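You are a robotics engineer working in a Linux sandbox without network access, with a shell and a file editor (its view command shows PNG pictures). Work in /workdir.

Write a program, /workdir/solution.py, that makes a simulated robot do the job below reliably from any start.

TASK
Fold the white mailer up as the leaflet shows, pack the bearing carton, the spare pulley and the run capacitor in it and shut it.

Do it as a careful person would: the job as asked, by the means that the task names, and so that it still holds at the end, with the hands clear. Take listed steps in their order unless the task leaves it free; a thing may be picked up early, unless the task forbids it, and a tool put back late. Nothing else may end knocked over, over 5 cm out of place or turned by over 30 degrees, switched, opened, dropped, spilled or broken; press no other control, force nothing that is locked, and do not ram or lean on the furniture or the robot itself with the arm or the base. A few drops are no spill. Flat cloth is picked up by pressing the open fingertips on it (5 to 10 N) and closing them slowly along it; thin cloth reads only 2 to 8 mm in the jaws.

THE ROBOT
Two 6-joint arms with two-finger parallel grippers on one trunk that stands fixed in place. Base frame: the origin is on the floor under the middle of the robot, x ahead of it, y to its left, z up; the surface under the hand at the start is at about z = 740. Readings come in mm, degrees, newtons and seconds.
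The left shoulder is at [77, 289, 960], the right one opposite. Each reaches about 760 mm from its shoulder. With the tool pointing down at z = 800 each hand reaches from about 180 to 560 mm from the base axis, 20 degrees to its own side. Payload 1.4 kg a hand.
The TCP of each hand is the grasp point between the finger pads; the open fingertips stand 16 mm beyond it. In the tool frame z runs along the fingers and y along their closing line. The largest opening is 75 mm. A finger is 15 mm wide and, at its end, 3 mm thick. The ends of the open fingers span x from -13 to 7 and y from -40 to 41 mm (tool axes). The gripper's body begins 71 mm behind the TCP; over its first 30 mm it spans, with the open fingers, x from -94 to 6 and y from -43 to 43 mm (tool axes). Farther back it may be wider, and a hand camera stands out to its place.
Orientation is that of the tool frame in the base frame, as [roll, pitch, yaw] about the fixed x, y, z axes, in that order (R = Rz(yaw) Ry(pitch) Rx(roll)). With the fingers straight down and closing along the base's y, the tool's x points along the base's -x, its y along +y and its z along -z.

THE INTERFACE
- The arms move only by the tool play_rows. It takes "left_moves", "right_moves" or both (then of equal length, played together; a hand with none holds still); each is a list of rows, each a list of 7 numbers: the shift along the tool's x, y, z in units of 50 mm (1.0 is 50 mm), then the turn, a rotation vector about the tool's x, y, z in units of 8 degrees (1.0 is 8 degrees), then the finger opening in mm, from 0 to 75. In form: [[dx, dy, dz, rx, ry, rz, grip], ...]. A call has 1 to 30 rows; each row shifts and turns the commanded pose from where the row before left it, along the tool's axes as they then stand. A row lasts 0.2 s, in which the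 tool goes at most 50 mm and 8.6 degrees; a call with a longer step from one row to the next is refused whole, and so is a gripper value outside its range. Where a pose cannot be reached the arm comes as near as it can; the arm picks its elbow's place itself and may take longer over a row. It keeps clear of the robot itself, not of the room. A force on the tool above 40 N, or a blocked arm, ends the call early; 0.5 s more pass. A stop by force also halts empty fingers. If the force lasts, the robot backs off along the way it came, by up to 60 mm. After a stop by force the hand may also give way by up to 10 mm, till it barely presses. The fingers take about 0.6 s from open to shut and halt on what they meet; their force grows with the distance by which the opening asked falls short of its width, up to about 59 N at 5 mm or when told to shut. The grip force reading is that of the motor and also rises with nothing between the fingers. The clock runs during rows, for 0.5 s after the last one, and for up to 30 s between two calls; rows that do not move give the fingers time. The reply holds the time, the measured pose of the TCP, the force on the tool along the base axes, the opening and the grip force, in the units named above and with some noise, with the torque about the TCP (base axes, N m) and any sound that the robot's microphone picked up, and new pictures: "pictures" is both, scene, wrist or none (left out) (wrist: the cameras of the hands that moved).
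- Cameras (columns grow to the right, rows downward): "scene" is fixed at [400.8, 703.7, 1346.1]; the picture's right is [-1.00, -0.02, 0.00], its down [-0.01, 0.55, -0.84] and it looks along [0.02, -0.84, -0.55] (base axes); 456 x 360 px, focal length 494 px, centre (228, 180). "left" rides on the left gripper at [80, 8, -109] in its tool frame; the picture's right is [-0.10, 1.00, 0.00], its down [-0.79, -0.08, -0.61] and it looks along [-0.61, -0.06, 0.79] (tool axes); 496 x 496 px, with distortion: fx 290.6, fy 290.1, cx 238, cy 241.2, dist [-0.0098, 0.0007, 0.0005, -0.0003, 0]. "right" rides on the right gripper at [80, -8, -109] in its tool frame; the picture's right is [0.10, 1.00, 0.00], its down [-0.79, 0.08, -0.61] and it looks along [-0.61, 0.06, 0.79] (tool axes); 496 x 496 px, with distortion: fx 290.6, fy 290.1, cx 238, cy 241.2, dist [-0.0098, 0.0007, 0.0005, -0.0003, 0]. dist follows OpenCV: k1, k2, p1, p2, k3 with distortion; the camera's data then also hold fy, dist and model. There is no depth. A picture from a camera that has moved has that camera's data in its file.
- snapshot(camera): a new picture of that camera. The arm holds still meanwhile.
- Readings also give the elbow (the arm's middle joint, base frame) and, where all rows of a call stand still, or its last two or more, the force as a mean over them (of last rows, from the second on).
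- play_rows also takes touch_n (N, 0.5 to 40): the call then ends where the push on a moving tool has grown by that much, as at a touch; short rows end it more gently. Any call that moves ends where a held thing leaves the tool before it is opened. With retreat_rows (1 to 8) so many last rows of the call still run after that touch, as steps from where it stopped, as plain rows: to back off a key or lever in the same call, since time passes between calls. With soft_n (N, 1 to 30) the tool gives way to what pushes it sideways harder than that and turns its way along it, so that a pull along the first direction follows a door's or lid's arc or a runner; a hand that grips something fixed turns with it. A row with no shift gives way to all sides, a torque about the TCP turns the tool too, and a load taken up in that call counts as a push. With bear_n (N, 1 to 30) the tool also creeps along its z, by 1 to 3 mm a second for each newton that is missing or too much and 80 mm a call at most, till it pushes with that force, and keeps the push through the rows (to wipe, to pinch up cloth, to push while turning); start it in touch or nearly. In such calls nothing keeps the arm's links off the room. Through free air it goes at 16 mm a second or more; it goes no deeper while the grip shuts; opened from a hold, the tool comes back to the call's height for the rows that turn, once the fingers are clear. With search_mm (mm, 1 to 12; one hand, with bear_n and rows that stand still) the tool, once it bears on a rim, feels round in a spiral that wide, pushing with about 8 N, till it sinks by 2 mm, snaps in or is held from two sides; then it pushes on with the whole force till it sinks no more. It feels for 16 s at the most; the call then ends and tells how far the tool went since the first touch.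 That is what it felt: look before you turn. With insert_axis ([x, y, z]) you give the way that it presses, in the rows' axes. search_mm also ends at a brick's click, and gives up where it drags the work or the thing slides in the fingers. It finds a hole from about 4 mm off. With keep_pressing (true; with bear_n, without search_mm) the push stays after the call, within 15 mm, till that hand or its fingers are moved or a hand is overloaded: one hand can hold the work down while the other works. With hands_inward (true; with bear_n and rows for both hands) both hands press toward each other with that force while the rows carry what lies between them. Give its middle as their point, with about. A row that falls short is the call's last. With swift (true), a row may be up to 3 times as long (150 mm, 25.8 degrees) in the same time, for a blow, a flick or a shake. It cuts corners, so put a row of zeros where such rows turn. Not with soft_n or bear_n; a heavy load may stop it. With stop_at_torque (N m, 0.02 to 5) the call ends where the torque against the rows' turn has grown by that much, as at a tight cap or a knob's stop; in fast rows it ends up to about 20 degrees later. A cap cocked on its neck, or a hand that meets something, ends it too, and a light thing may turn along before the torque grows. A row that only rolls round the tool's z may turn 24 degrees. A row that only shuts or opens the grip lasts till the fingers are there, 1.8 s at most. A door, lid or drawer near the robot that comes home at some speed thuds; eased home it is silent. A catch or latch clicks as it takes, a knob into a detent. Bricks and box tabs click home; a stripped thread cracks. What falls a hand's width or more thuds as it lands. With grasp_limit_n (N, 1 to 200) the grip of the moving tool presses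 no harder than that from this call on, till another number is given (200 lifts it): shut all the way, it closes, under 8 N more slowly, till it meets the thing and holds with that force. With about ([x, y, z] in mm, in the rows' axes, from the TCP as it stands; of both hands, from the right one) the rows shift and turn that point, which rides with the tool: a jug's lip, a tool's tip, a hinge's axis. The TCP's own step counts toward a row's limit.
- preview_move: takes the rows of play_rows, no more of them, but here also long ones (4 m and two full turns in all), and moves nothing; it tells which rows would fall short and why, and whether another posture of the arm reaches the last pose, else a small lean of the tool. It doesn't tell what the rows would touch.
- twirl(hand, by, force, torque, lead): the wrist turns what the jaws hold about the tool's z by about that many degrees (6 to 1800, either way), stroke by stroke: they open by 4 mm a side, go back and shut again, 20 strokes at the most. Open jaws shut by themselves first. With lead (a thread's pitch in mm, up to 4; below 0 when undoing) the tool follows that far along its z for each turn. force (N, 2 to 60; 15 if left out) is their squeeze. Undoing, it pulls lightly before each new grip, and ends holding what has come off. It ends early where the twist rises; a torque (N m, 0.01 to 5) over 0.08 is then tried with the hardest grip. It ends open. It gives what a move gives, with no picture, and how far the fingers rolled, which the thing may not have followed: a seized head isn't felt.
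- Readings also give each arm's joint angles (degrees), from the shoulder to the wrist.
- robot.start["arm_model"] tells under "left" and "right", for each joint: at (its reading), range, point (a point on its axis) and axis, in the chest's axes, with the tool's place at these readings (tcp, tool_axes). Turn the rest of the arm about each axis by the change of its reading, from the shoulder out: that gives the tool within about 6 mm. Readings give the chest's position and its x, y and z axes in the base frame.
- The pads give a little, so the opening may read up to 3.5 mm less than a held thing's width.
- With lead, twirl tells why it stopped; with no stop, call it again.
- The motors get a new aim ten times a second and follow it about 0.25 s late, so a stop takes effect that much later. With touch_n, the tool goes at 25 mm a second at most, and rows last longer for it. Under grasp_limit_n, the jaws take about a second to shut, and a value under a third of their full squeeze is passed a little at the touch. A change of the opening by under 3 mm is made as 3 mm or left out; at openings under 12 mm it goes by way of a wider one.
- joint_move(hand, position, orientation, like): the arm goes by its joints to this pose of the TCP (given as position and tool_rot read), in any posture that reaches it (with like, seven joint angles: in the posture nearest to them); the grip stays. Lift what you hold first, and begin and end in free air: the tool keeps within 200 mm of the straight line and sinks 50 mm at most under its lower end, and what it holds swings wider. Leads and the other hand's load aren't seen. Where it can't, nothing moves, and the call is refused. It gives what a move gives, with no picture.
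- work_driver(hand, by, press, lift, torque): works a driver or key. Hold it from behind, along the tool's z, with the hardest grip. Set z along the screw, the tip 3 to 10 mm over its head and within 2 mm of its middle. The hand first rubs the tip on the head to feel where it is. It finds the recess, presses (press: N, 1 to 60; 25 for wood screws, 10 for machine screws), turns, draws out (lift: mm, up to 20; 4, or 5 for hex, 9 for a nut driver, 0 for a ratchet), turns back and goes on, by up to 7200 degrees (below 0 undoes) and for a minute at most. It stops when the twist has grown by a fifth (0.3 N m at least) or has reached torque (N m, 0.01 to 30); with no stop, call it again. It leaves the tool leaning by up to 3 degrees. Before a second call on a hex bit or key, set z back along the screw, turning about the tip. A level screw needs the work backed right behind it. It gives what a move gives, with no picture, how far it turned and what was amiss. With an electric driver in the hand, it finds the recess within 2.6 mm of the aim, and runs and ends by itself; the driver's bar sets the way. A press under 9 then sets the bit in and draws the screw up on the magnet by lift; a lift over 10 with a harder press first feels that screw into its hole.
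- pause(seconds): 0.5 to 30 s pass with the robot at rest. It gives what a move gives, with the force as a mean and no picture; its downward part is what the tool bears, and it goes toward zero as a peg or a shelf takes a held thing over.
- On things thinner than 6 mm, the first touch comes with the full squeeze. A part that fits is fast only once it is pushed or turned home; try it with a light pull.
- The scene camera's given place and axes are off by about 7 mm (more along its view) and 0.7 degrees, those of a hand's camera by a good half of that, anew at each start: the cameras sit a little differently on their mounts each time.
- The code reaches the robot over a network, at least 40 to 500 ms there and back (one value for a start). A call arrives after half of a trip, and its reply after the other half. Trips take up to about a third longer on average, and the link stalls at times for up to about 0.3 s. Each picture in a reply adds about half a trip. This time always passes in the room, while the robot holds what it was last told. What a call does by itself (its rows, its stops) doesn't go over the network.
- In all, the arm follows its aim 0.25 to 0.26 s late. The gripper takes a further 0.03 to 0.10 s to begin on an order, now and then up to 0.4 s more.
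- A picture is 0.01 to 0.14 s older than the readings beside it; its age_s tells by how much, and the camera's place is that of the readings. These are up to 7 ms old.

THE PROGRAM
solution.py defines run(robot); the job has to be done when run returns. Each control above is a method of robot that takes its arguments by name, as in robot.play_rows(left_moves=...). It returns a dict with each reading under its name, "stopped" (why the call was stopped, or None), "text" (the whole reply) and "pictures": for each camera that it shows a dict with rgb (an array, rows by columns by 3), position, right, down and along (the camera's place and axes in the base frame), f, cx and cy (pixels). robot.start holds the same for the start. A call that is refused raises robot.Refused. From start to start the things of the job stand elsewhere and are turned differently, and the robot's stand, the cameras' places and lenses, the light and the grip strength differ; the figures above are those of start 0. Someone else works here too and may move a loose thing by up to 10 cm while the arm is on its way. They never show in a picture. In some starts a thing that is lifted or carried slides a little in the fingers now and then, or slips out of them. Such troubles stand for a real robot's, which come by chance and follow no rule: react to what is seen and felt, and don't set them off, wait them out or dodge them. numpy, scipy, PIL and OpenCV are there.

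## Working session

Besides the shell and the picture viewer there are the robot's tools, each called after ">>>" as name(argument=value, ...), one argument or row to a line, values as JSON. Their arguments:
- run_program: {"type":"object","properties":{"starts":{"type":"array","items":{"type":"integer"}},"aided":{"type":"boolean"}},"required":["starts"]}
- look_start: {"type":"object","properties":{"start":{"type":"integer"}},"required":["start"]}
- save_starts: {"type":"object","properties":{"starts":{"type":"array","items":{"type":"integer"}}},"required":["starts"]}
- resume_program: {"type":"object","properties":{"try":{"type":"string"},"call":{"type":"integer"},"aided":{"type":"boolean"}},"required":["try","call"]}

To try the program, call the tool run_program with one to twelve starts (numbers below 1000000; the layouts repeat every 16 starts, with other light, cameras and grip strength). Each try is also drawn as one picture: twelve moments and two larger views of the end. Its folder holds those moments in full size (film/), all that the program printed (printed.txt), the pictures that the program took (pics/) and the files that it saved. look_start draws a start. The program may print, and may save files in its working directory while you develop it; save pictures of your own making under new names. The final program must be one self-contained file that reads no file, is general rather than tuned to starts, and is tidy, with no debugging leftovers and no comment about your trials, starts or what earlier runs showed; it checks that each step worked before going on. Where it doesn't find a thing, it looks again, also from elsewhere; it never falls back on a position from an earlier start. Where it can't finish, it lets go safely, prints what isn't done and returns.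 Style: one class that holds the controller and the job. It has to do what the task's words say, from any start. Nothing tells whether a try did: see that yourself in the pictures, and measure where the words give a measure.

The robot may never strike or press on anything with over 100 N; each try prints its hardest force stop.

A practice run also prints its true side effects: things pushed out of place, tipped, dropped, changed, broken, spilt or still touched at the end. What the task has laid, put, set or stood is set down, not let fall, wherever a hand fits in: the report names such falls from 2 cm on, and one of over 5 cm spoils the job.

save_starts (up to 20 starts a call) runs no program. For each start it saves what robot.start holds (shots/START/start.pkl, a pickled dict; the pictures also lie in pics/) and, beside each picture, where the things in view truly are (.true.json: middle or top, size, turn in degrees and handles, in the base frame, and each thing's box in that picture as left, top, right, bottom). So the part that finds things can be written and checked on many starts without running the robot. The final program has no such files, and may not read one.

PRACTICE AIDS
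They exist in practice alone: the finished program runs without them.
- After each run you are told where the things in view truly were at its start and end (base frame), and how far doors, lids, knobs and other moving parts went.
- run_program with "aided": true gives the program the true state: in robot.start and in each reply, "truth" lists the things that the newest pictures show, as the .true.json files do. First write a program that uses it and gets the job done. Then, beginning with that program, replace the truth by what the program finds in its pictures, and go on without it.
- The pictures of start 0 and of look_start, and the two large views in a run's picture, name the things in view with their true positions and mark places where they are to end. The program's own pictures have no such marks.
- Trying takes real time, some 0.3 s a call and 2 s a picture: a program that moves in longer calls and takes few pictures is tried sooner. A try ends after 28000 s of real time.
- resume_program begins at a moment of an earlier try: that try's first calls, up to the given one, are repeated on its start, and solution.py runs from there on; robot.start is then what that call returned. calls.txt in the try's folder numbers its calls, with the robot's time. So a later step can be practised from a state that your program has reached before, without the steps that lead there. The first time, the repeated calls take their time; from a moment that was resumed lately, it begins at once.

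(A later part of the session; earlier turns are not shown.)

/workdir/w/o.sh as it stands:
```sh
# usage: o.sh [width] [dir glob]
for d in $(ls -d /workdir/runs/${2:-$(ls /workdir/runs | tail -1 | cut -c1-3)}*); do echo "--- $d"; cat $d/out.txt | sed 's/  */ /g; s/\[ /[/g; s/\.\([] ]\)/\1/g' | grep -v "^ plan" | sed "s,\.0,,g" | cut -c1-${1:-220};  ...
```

```bash
cd /workdir; sh w/o.sh 170 | grep -v '^=='
```

```text
--- /workdir/runs/051_start10
# 36 l 2 [327 -224 -115] run:2/-11 
SURVEY 36 [328.1 -223.4 -114.6] ref [-0.9 -4.3 0.4] room -135 [-622.5 352.5 -152.5 332.5 -272.5] run:2/-11 78s
# 39 r 2 [327 -224 -115] run:2/-11 
# 46 r 2 [326 -223 -114] front=6 run:2/-11 g[70]
TXT 51 stopped in row 10 (right hand): the force on the tool passed its limit at 40 N (the readings are from after the stop); the commanded pose is now the measured one
# 55 r 2 [330 -225 -115] front=13 run:2/-11 g[70]
# 63 r 2 [332 -226 -115] front=22 run:2/-11 g[68]
# 71 r 2 [336 -227 -115] front=32 run:2/-11 g[68]
# 77 r 2 [339 -230 -116] front=41 run:2/-11 
# 83 r 2 [339 -230 -116] front=58 spa:17/0 run:2/-11 
TXT 86 stopped in row 13 (right hand): the force on the tool passed its limit at 40 N (the readings are from after the stop); the commanded pose is now the measured one
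# 91 r 2 [359 -241 -118] front=44 spa:17/0 run:2/-11 
# 97 r 2 [359 -241 -118] front=69 spa:17/0 run:2/-11 
 SLIDE 97 [364 -195 -144]
# 106 r 2 [365 -198 -144] front=69 run:2/-11 g[2]
# 116 r 2 [368 -198 -144] front=82 lfe=-10 rfe=-10 bea:14/-20 run:2/-11 g[2]
# 126 r 2 [371 -198 -144] front=85 lfe=-11 rfe=-11 run:2/-11 g[2]
# 129 r 2 [371 -198 -144] front=85 lfe=-11 rfe=-11 
# 136 r 2 [365 -201 -144] front=85 lfe=-11 lbe=7 rfe=-11 g[70]
# 144 r 2 [356 -206 -144] front=85 lfe=-11 lbe=12 rfe=-11 spa:13/0 g[70]
# 152 r 2 [351 -209 -144] front=85 lfe=-11 lbe=20 rfe=-11 run:8/-2 g[68]
TXT 157 stopped in row 8 (right hand): the force on the tool passed its limit at 40 N (the readings are from after the stop); the commanded pose is now the measured one
# 161 r 2 [348 -211 -144] front=84 lfe=-11 lbe=12 rfe=-11 bea:3/-11 spa:14/0 g[58]
# 169 r 2 [342 -213 -144] front=84 lfe=-11 lbe=20 rfe=-11 g[68]
TXT 175 stopped in row 1 (right hand): the force on the tool passed its limit at 40 N (the readings are from after the stop); the commanded pose is now the measured one
# 178 r 2 [338 -217 -144] front=84 lfe=-11 lbe=31 rfe=-11 g[68]
 SLIDE 178 [364 -180 -140]
# 182 l 2 [337 -217 -144] front=84 lfe=-11 lbe=31 rfe=-11 run:2/-11 
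# 189 l 2 [362 -188 -141] front=84 lfe=-11 lbe=31 rfe=-11 run:3/-11 g[2]
# 194 r 2 [362 -188 -141] front=84 lfe=-11 lbe=31 rfe=-11 
TXT 196 stopped in row 15 (right hand): the force on the tool passed its limit at 40 N (the readings are from after the stop); the commanded pose is now the measured one
# 200 r 2 [358 -191 -141] front=84 lfe=-11 lbe=34 rfe=-11 
TXT 203 stopped in row 22 (right hand): the arm was blocked (hand on something outside); the commanded pose is now the measured one
# 207 r 2 [354 -193 -141] front=84 lfe=-11 lbe=34 rfe=-11 
TXT 210 stopped in row 22 (right hand): the arm was blocked (hand on something outside); the commanded pose is now the measured one
# 214 r 2 [352 -196 -141] front=84 lfe=-11 lbe=71 rfe=-10 run:11/-89 
TXT 217 stopped in row 22 (right hand): the arm was blocked (hand on something outside); the commanded pose is now the measured one
# 222 r 2 [351 -196 -142] front=84 lfe=-11 lbe=83 rfe=-10 
# 226 r 2 [351 -196 -142] front=84 lfe=-11 lbe=83 rfe=-11 
# 233 r 2 [354 -194 -141] front=84 lfe=-11 lbe=83 rfe=-11 rbe=6 g[70]
# 241 r 2 [358 -190 -141] front=84 lfe=-11 lbe=82 rfe=-11 rbe=19 g[68]
# 249 r 2 [362 -186 -141] front=84 lfe=-11 lbe=82 rfe=-11 rbe=32 g[70]
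# 255 r 2 [363 -184 -141] front=84 lfe=-12 lbe=82 rfe=-11 rbe=65 
TXT 258 stopped in row 19 (right hand): the force on the tool passed its limit at 40 N (the readings are from after the stop); the commanded pose is now the measured one
REFUSED 258 joint_move was refused: it found no way there; nothing moved
# 263 r 2 [362 -185 -142] front=84 lfe=-11 lbe=82 rfe=-11 rbe=80 
# 272 r 2 [366 -175 -142] front=84 back=29 lfe=-11 lbe=82 rfe=-11 rbe=80 g[2]
 SLIDE 272 [364 -195 -92]
# 275 r 2 [366 -175 -142] front=84 back=29 lfe=-11 lbe=82 rfe=-11 rbe=80 !! y:4 
# 283 r 2 [373 -202 -93] front=85 back=26 lfe=-11 lbe=82 rfe=-11 rbe=80 !! x:-4 g[2]
# 286 r 2 [373 -202 -93] front=85 back=26 lfe=-11 lbe=82 rfe=-11 rbe=80 
# 292 l 2 [378 -204 -95] front=86 back=26 lfe=-11 lbe=82 rfe=-11 rbe=80 g[2]
# 300 r 2 [377 -206 -96] front=85 back=25 lfe=80 lbe=82 rfe=-11 rbe=80 bea:20/-2 run:8/19 
# 304 l 2 [377 -206 -96] front=85 back=25 lfe=80 lbe=82 rfe=-11 rbe=80 bea:20/-2 run:8/19 
# 310 r 2 [377 -206 -96] front=85 back=25 lfe=80 lbe=82 rfe=-11 rbe=80 bea:20/-2 g[2]
# 324 l 5 [382 -206 -95] front=83 back=25 lfe=80 lbe=82 rfe=92 rbe=80 !! x:-4 front:7 back:-20 lfe:-63 rfe:-37 
# 327 l 2 [393 -206 -99] front=84 back=25 lfe=80 lbe=82 rfe=92 rbe=80 !! x:6 y:-6 front:49 back:-18 lfe:-93 rfe:-35 rbe:-31 spa:16/0 run:10/-8 
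TROUBLE 327 fold the right front ear the left hand has no room
# 331 l 3 [401 -206 -101] front=85 back=26 lfe=80 lbe=82 rfe=92 rbe=80 !! front:67 back:-21 lfe:-111 rfe:-36 rbe:-20 bea:12/-2 spa:15/0 run:185/58 
TROUBLE 331 fold the right front ear the left hand has no room
# 333 l 2 [401 -206 -101] front=85 back=26 lfe=80 lbe=82 rfe=92 rbe=80 !! x:-4 front:67 back:-21 lfe:-111 li:5 rfe:-35 run:185/58 
TROUBLE 333 make the first side wall could not fold the right front ear: the left hand has no room
# 335 l 2 [401 -206 -101] front=85 back=26 lfe=80 lbe=82 rfe=92 rbe=80 !! x:-4 front:67 back:-21 lfe:-111 li:5 rfe:-35 run:185/58 
 DRAG 335 run capacitor [411 41] [517 105]
# 340 l 3 [401 -206 -101] front=85 back=26 lfe=80 lbe=82 rfe=92 rbe=79 !! x:-5 front:68 back:-21 lfe:-109 rfe:-35 
# 343 l 2 [401 -206 -101] front=153 back=26 lfe=80 lbe=82 rfe=92 rbe=80 !! back:-21 lfe:-109 rfe:-35 
# 349 l 2 [402 -206 -101] front=85 back=5 lfe=80 lbe=82 rfe=92 rbe=80 !! x:-4 front:68 lfe:-109 rfe:-35 
 DRAG 349 bearing carton [698 -224] [719 -118]
# 353 r 2 [404 -207 -101] front=118 back=26 lfe=80 lbe=82 rfe=52 rbe=80 !! back:-21 lfe:-120 li:8 bea:14/7 
TXT 357 right hand out of reach, approached as far as the arm can: row 2 (row 2: the arm is stretched; short by 5 mm and 0 degrees)
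# 361 r 2 [404 -207 -101] front=114 back=26 lfe=80 lbe=82 rfe=53 rbe=80 ri=10 !! x:14 back:-23 lfe:-120 lw:-22 rbe:-39 bea? run:6/-86 
 SEARCH 370 ['bea'] 6 bea:9/1
 DRAG 370 bearing carton [702 -212] [627 201]
TROUBLE 371 make the first side wall the right hand has no room
# 373 r 2 [404 -207 -101] front=85 back=26 lfe=80 lbe=82 rfe=53 rbe=80 ri=18 !! x:-4 back:-21 lfe:-120 bea:12/1 
 DRAG 373 bearing carton [705 -214] [726 -130]
# 376 r 2 [404 -207 -101] front=88 back=26 lfe=80 lbe=82 rfe=53 rbe=80 ri=18 !! x:-4 back:-20 lfe:-120 bea:11/1 
# 382 r 2 [404 -207 -101] front=88 back=26 lfe=80 lbe=82 rfe=53 rbe=80 ri=19 !! back:-20 lfe:-120 bea:15/2 
 SLIDE 382 [380 -150 -96]
# 391 r 5 [402 -206 -101] front=85 back=26 lfe=80 lbe=82 rfe=92 rbe=80 !! front:57 back:-21 lfe:-83 rfe:-36 ri:7 bea:10/2 
TROUBLE 391 make the first side wall the right hand has no room
# 393 r 2 [401 -206 -101] front=85 back=26 lfe=80 lbe=82 rfe=92 rbe=80 ri=11 rw=-7 !! x:18 y:-8 front:56 back:-25 lfe:-84 lw:-14 rfe:-48 
STUCK could not make the first side wall: the right hand has no room
END 393 2153s, in calls 1960s
```

```bash
cd /workdir && wc -l p/*.py && ls runs | tail -8
```

```text
   337 p/base.py
   260 p/ctl.py
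   104 p/dev.py
   637 p/job.py
   185 p/look.py
   106 p/off.py
   451 p/sight.py
    13 p/x1.py
     4 p/x2.py
     8 p/x3.py
    28 p/x4.py
     3 p/xall.py
  2136 total
046_start1
046_start4
047_start10
047_start15
048_start10
049_start10
050_start15
051_start10
```

```bash
cd /workdir && cat p/base.py
```

```text
"""Fold the white mailer, pack the three parts in it and shut it.

Lengths are in mm, angles in degrees, forces in N.  The mailer's own frame has its origin in the
middle of the floor panel, X to the right, Y towards the lid and Z up.
"""
import re
from collections import namedtuple
from copy import copy
from functools import lru_cache, partial
from types import SimpleNamespace

import cv2
import numpy as np
from scipy.ndimage import map_coordinates
from scipy.optimize import least_squares
from scipy.spatial.distance import cdist
from scipy.spatial.transform import Rotation

HANDS = ('left', 'right')
OTHER = {'left': 'right', 'right': 'left'}
SIDE = {'left': -1, 'right': 1}
TABLE = 740.0
CARD = 3.0
EX, EY, UP = np.eye(3)
ZERO = np.zeros(3)


# ---------------------------------------------------------------- rotations

def cos(a):
    return np.cos(np.radians(a))


def sin(a):
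    return np.sin(np.radians(a))


def unit(v):
    return np.asarray(v, float) / np.linalg.norm(v)


def cross(a, b):
    return np.array([a[1] * b[2] - a[2] * b[1], a[2] * b[0] - a[0] * b[2], a[0] * b[1] - a[1] * b[0]])


def turn(vector):
    """Matrix of a rotation vector."""
    return cv2.Rodrigues(np.radians(np.asarray(vector, float)))[0]


def turn_of(R):
    """Rotation vector of a matrix."""
    return Rotation.from_matrix(R).as_rotvec(degrees=True)


def axes(along, across):
    """Tool axes with the fingers pointing one way and closing as near as may be along another."""
    z = unit(along)
    y = unit(across - z * (across @ z))
    return np.array([cross(y, z), y, z]).T


def wrap(a):
    return (a + 180) % 360 - 180


# ---------------------------------------------------------------- arms

SHOULDER = {'left': np.array([60, 300, 960.0]), 'right': np.array([60, -300, 960.0])}
PLANK = np.array([60, 0, 875]), np.eye(3), np.array([120, 410, 22])
JOINT_LOW = np.array([-148, -88, -75, -88, -88, -118.0])
JOINT_HIGH = np.array([148, 118, 85, 88, 88, 118.0])
STIFFNESS = np.array([65, 75, 60, 13, 11, 8.0])  # N m / rad
FLANGE = np.array([[0, 0, 1.0], [0, 1, 0], [-1, 0, 0]])
WRIST_TO_TCP = np.array([44, 0, 166.3])
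TIP = np.array([-3, 0, 16.0])
CAMERA = np.array([80, 0, -109.0])
OPEN = 75.0

# How an arm differs from its readings: camera shift (3) and turn (3), joint offsets (6),
# shift (3) and tilt (2) of the arm's foot, sag of two wrist joints (2).
ERROR_MEAN = np.r_[np.zeros(17), 0.8, 1.7]
ERROR_SPREAD = np.array([2, 2, 2.5, .5, .5, .5, 1.5, 1, 1, 4, 2, 2, 15, 15, 10, .7, .7, .3, .4])
# The postures in which these errors show: lean ahead, lean to the left, roll.
SURVEY = ((20, 0, -90), (10, 25, -55), (35, -25, -35), (0, 0, 0), (10, -25, 45), (35, 20, 60), (20, 0, 90))

Chain = namedtuple('Chain', 'p R shoulder elbow forearm wrist pitch_axis wrist_axis')


def chain(hand, q):
    """Forward kinematics."""
    yaw = turn(UP * q[0])
    side = yaw[:, 1]
    shoulder = SHOULDER[hand] + 20 * yaw[:, 0]
    elbow = shoulder + yaw @ turn(EY * q[1]) @ (0, 0, 264)
    forearm = elbow + yaw @ turn(EY * (q[1] + q[2])) @ (245, 0, 60)
    R = yaw @ turn(EY * (q[1] + q[2] + q[3]))
    wrist = forearm + 74 * R[:, 0]
    tool = R @ turn(UP * q[4]) @ turn(EX * q[5]) @ FLANGE
    return Chain(wrist + tool @ WRIST_TO_TCP, tool, shoulder, elbow, forearm, wrist, side, R[:, 2])


def joints(hand, p, R):
    """Inverse kinematics: the joint angles, and the mm by which the arm could stretch farther."""
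    w = p - R @ WRIST_TO_TCP - SHOULDER[hand]
    yaw = np.degrees(np.arctan2(w[1], w[0]))
    M = turn(-UP * yaw) @ R @ FLANGE.T
    pitch = np.arctan2(-M[2, 0], M[0, 0])
    if pitch < -np.pi / 2:
        pitch += 2 * np.pi
    r = np.hypot(w[0], w[1]) - 20 - 74 * np.cos(pitch)
    z = w[2] + 74 * np.sin(pitch)
    upper, lower, span = 264.0, 252.24, np.hypot(r, z)
    bend = np.arccos(min(1, max(-1, (span ** 2 - upper ** 2 - lower ** 2) / (2 * upper * lower))))
    q1 = np.degrees(np.arctan2(r, z) - np.arctan2(lower * np.sin(bend), upper + lower * np.cos(bend)))
    q2 = np.degrees(bend) - 76.24
    q4 = np.degrees(np.arcsin(min(1, max(-1, M[1, 0]))))
    q5 = np.degrees(np.arctan2(-M[1, 2], M[1, 1]))
    return np.array([yaw, q1, q2, np.degrees(pitch) - q1 - q2, q4, q5]), 512 - span


def give(hand, q, force, at):
    """Joint angles by which the aim must lead for the tool point `at` to push with a force."""
    c = chain(hand, q)
    point = c.p + c.R @ at
    hinges = ((UP, SHOULDER[hand]), (c.pitch_axis, c.shoulder), (c.pitch_axis, c.elbow), (c.pitch_axis, c.forearm),
              (c.wrist_axis, c.wrist), (c.R[:, 2], c.wrist))
    return np.degrees([cross(axis, point - on) @ force / 1000 for axis, on in hinges] / STIFFNESS)


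def joint_errors(hand, q, error):
    """Offsets of the joints, with the sag of the wrist under the hand's weight."""
    c = chain(hand, q)
    centre = c.wrist + c.R @ (5, 0, 75)
    pitch = cross(0.7 * (centre - c.forearm) + 0.6 * (c.wrist - c.forearm), -UP) @ c.pitch_axis
    side = cross(0.7 * (centre - c.wrist), -UP) @ c.wrist_axis
    return error[6:12] + 9.81e-3 * np.array([0, 0, 0, error[17] * pitch, error[18] * side, 0])


def true_pose(hand, q, error):
    """Where the tool truly is at these joint readings."""
    c = chain(hand, q + joint_errors(hand, q, error))
    foot, tilt = SHOULDER[hand] - 40 * UP, turn((error[15], error[16], 0))
    return tilt @ (c.p - foot) + foot + error[12:15], tilt @ c.R


def reading_for(hand, p, R, error):
    """The joint readings at which the tool truly is at a pose, and the stretch that is left."""
    foot, tilt = SHOULDER[hand] - 40 * UP, turn((error[15], error[16], 0))
    q, stretch = joints(hand, tilt.T @ (p - foot - error[12:15]) + foot, tilt.T @ R)
    return q - joint_errors(hand, q - error[6:12], error), stretch


def camera_pose(hand, q, error, mount):
    """Where a hand's camera truly is; `mount` is its given place and axes in the tool frame."""
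    p, R = true_pose(hand, q, error)
    return p + R @ (mount[0] + error[:3]), R @ mount[1] @ turn(error[3:6])


def reach(point):
    """The distance from the nearer shoulder."""
    return min(np.linalg.norm(point - shoulder) for shoulder in SHOULDER.values())


def finger_balls():
    """One finger as balls (x, y, z, radius) in the tool frame, its pad at y = 0."""
    balls = []
    for height, count in ((2, 2), (9, 3), (18, 3), (29, 4), (42, 4), (57, 4)):
        r = 1.5 + 0.177 * height
        balls += [(x, r, 16 - height, r) for x in np.linspace(7 - r, r - 13 - height, count)]
    return np.array(balls)


FINGER = finger_balls()
NOTHING = np.zeros((0, 4))
FINGERS = 2 * len(FINGER)
HAND = np.array([(x, y, -87, 19) for x in (-76, -44, -12) for y in (-25, 0, 25)]
                + [(-44, 0, -118, 33), (-44, 0, -145, 33), (*CAMERA, 19), (50, 0, -114, 12), (20, 0, -118, 14)])


def arm_balls(hand, p, R, grip):
    """The whole arm as balls (x, y, z, radius): fingers, hand, wrist, forearm."""
    c = chain(hand, joints(hand, p, R)[0])
    finger = FINGER + (0, grip / 2, 0, 0)
    tool = np.vstack([finger, finger * (1, -1, 1, 1), HAND])
    tool[:, :3] = tool[:, :3] @ R.T + p
    links = [(*c.wrist, 36), (*c.wrist + 62 * c.wrist_axis, 34), (*(c.wrist + c.forearm) / 2, 36), (*c.forearm, 38)]
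    links += [(*(c.forearm + (c.elbow - c.forearm) * t), 36) for t in (0.2, 0.4, 0.6, 0.8, 1)]
    return np.vstack([tool, links])


def body_balls(hand, q):
    """The upper arm, and its half of the plank that it stands on, as balls."""
    c = chain(hand, q)
    upper = [(*(c.shoulder + (c.elbow - c.shoulder) * t), 45) for t in np.arange(-0.2, 1.1, 0.15)]
    return np.array(upper + [(x, -SIDE[hand] * y, 875, 30) for x in range(-40, 161, 40) for y in range(20, 400, 37)])


# ---------------------------------------------------------------- the mailer

Panel = namedtuple('Panel', 'parent hinge out outline')


def blank():
    """The panels as they lie in the flat blank: parent, a point of the crease, the way out, outline."""
    def rectangle(x0, x1, y0, y1):
        return [(x0, y0), (x1, y0), (x1, y1), (x0, y1)]

    corner = [(77.6, 237), (77.6, 273), (74.8, 283.5), (67, 291.3), (56.5, 294.2)]
    panels = {
        'floor': (None, (0, 0), (0, 0), rectangle(-93.3, 93.3, -59, 59)),
        'front': ('floor', (0, -59), (0, -1), rectangle(-90, 90, -121.6, -59)),
        'back': ('floor', (0, 59), (0, 1), rectangle(-90, 90, 59, 121.9)),
        'lid': ('back', (0, 121.9), (0, 1), rectangle(-82, 82, 121.9, 237)),
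        'tuck': ('lid', (0, 237), (0, 1), corner + [(-x, y) for x, y in corner[::-1]]),
    }
    ear = [(90, 62), (144.5, 66), (144.5, 104.5), (119.7, 118), (90, 120.2)]
    wing = [(82, 124.5), (96, 128.2), (106.5, 135), (117.5, 146), (126.2, 157.7), (136.1, 173.5), (136.1, 211.8), (82, 231)]
    for side, s in SIDE.items():
        for name, parent, x, outline in (
                ('front ear', 'front', 90, [(x, -y) for x, y in ear]),
                ('back ear', 'back', 90, ear),
                ('outer', 'floor', 93.3, rectangle(93.3, 156.3, -60.3, 60.3)),
                ('top', f'{side} outer', 156.3, rectangle(156.3, 163.1, -56.4, 56.4)),
                ('inner', f'{side} top', 163.1, [(163.1, -56.2), (224, -53.2), (224, 53.2), (163.1, 56.2)]),
                ('wing', 'lid', 82, wing)):
            panels[f'{side} {name}'] = (parent, (s * x, 0), (s, 0), [(s * x, y) for x, y in outline])
    result = {}
    for name, (parent, hinge, out, outline) in panels.items():
        outline = np.array(outline, float)
        if cv2.contourArea(outline.astype('f4'), True) < 0:
            outline = outline[::-1]
        result[name] = Panel(parent, np.r_[hinge, 0.0], np.r_[out, 0.0], outline)
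    return result


def borders(outline, count=10):
    """A convex outline as lines (nx, ny, offset) with the outside positive."""
    step = np.roll(outline, -1, 0) - outline
    normal = step[:, ::-1] * (1, -1) / np.linalg.norm(step, axis=1)[:, None]
    return np.resize(np.c_[normal, -np.sum(normal * outline, 1)], (count, 3))


PANELS = blank()
INDEX = {name: i for i, name in enumerate(PANELS)}
BORDERS = np.array([borders(panel.outline) for panel in PANELS.values()])
# A shape is the mailer's place on the table, its tilt (right side up) and the angle of each crease.
SIDE_PARTS = ('outer', 'top', 'inner', 'front ear', 'back ear')
PLACE, CREASES = ('x', 'y', 'yaw'), tuple(PANELS)[1:]
FLAT = dict.fromkeys([*PLACE, 'tilt', *CREASES], 0.0)


@lru_cache(512)
def _frames(values):
    shape = dict(zip(FLAT, values))
    yaw, tilt = turn(UP * shape['yaw']), turn(-EY * shape['tilt'])
    edge = -EX * 93.3 * np.sign(shape['tilt'])
    Rs = [yaw @ tilt]
    ts = [yaw @ (edge - tilt @ edge) + (shape['x'], shape['y'], TABLE + CARD / 2)]
    for name, panel in list(PANELS.items())[1:]:
        R, t = Rs[INDEX[panel.parent]], ts[INDEX[panel.parent]]
        fold = turn(cross(panel.out, UP) * shape[name])
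        Rs.append(R @ fold)
        ts.append(t + R @ (panel.hinge - fold @ panel.hinge))
    return np.array(Rs), np.array(ts)


def frames(shape):
    """For all panels, the turns and shifts that take blank coordinates to the base frame."""
    return _frames(tuple(shape[name] for name in FLAT))


def frame(shape, name):
    Rs, ts = frames(shape)
    return Rs[INDEX[name]], ts[INDEX[name]]


def panel_gaps(shape, points):
    """Distances (panels by points) from the card."""
    Rs, ts = frames(shape)
    local = (points[None] - ts[:, None]) @ Rs
    outside = (local[..., :2] @ BORDERS[..., :2].transpose(0, 2, 1) + BORDERS[:, None, :, 2]).max(2)
    return np.hypot(np.maximum(outside, 0), local[..., 2]) - CARD / 2


def block_gaps(points, centre, R, half):
    """Signed distances from a block."""
    d = np.abs((points - centre) @ R) - half
    return np.linalg.norm(np.maximum(d, 0), axis=1) + np.minimum(d.max(1), 0)


# The parts: half their size with and without what stands out, their place in the mailer, the turns at which
# the jaws may take them, whether they are round, and how much blue and white print tell for or against them.
Part = namedtuple('Part', 'half body slot turns round blue printed')
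PARTS = {'bearing carton': Part(np.array([25, 25, 9]), np.array([25, 25, 9]), (-34, -14), range(0, 360, 90), False, 1, 0),
         'spare pulley': Part(np.array([24, 24, 9.5]), np.array([24, 24, 9.5]), (18, 27), range(0, 360, 45), True, -1, -1),
         'run capacitor': Part(np.array([24, 22, 10]), np.array([24, 16, 10]), (33, -25), (0, 180), False, -1, 1)}

# A stage of the work: the mailer's place that suits the arms best (its mirror image is as good), by how much that may
# be missed, how x follows yaw and yaw follows y, the spot that the fingers need, and how far out the wrist goes.
Stage = namedtuple('Stage', 'place slack skew spot wrist')
FRONT = Stage((360, -150, -135), (25, 120, 100), (0, 0), (0, -125), 0)
EARS = Stage((366, -170, -138), (17, 90, 11), (0, 0.22), (170, 85), 200)
WALLS = Stage((392, -150, -97), (25, 50, 8), (-2.5, 0), (255, 0), 385)
LID = Stage((398, -130, -97), (25, 35, 9), (0, 0), (90, 0), 280)

# A waypoint: true pose of the TCP, opening, the force to push with, the tool point that pushes,
# how the mailer's shape then differs from the present one, and what else the fingers may touch there.
Key = namedtuple('Key', 'p R grip force at change touch', defaults=[()])

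# A move with free values: `make(flip, *values)` gives its waypoints, each range is (lowest, liked best, highest),
# `touch` names what the fingers may touch, and `hints` are values that were found good before.
Move = namedtuple('Move', 'hand make ranges touch flips hints', defaults=[(), (1, -1), ()])


def key_at(point, R, grip, force=ZERO, at=TIP, change=None):
    """The waypoint that puts the tool point `at` on a point."""
    return Key(point - R @ at, R, grip, force, np.asarray(at, float), change or {})


def backed(key, distance=0.0, up=0.0):
    """The waypoint drawn back along the fingers and raised, pushing on nothing."""
    return key._replace(p=key.p - key.R[:, 2] * distance + UP * up, force=ZERO)


def between(keys, step, angle=5, force=3, grip=8):
    """Waypoints in small steps from the first key on through the others."""
    path = []
    for a, b in zip(keys, keys[1:]):
        w = turn_of(a.R.T @ b.R)
        count = int(np.ceil(max(1, np.linalg.norm(b.p - a.p) / step, np.linalg.norm(w) / angle,
                                np.linalg.norm(b.force - a.force) / force, abs(b.grip - a.grip) / grip)))
        for t in np.arange(1, count + 1) / count:
            path.append(b._replace(p=a.p + (b.p - a.p) * t, R=a.R @ turn(w * t), grip=a.grip + (b.grip - a.grip) * t,
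                                   force=a.force + (b.force - a.force) * t))
    return path
```

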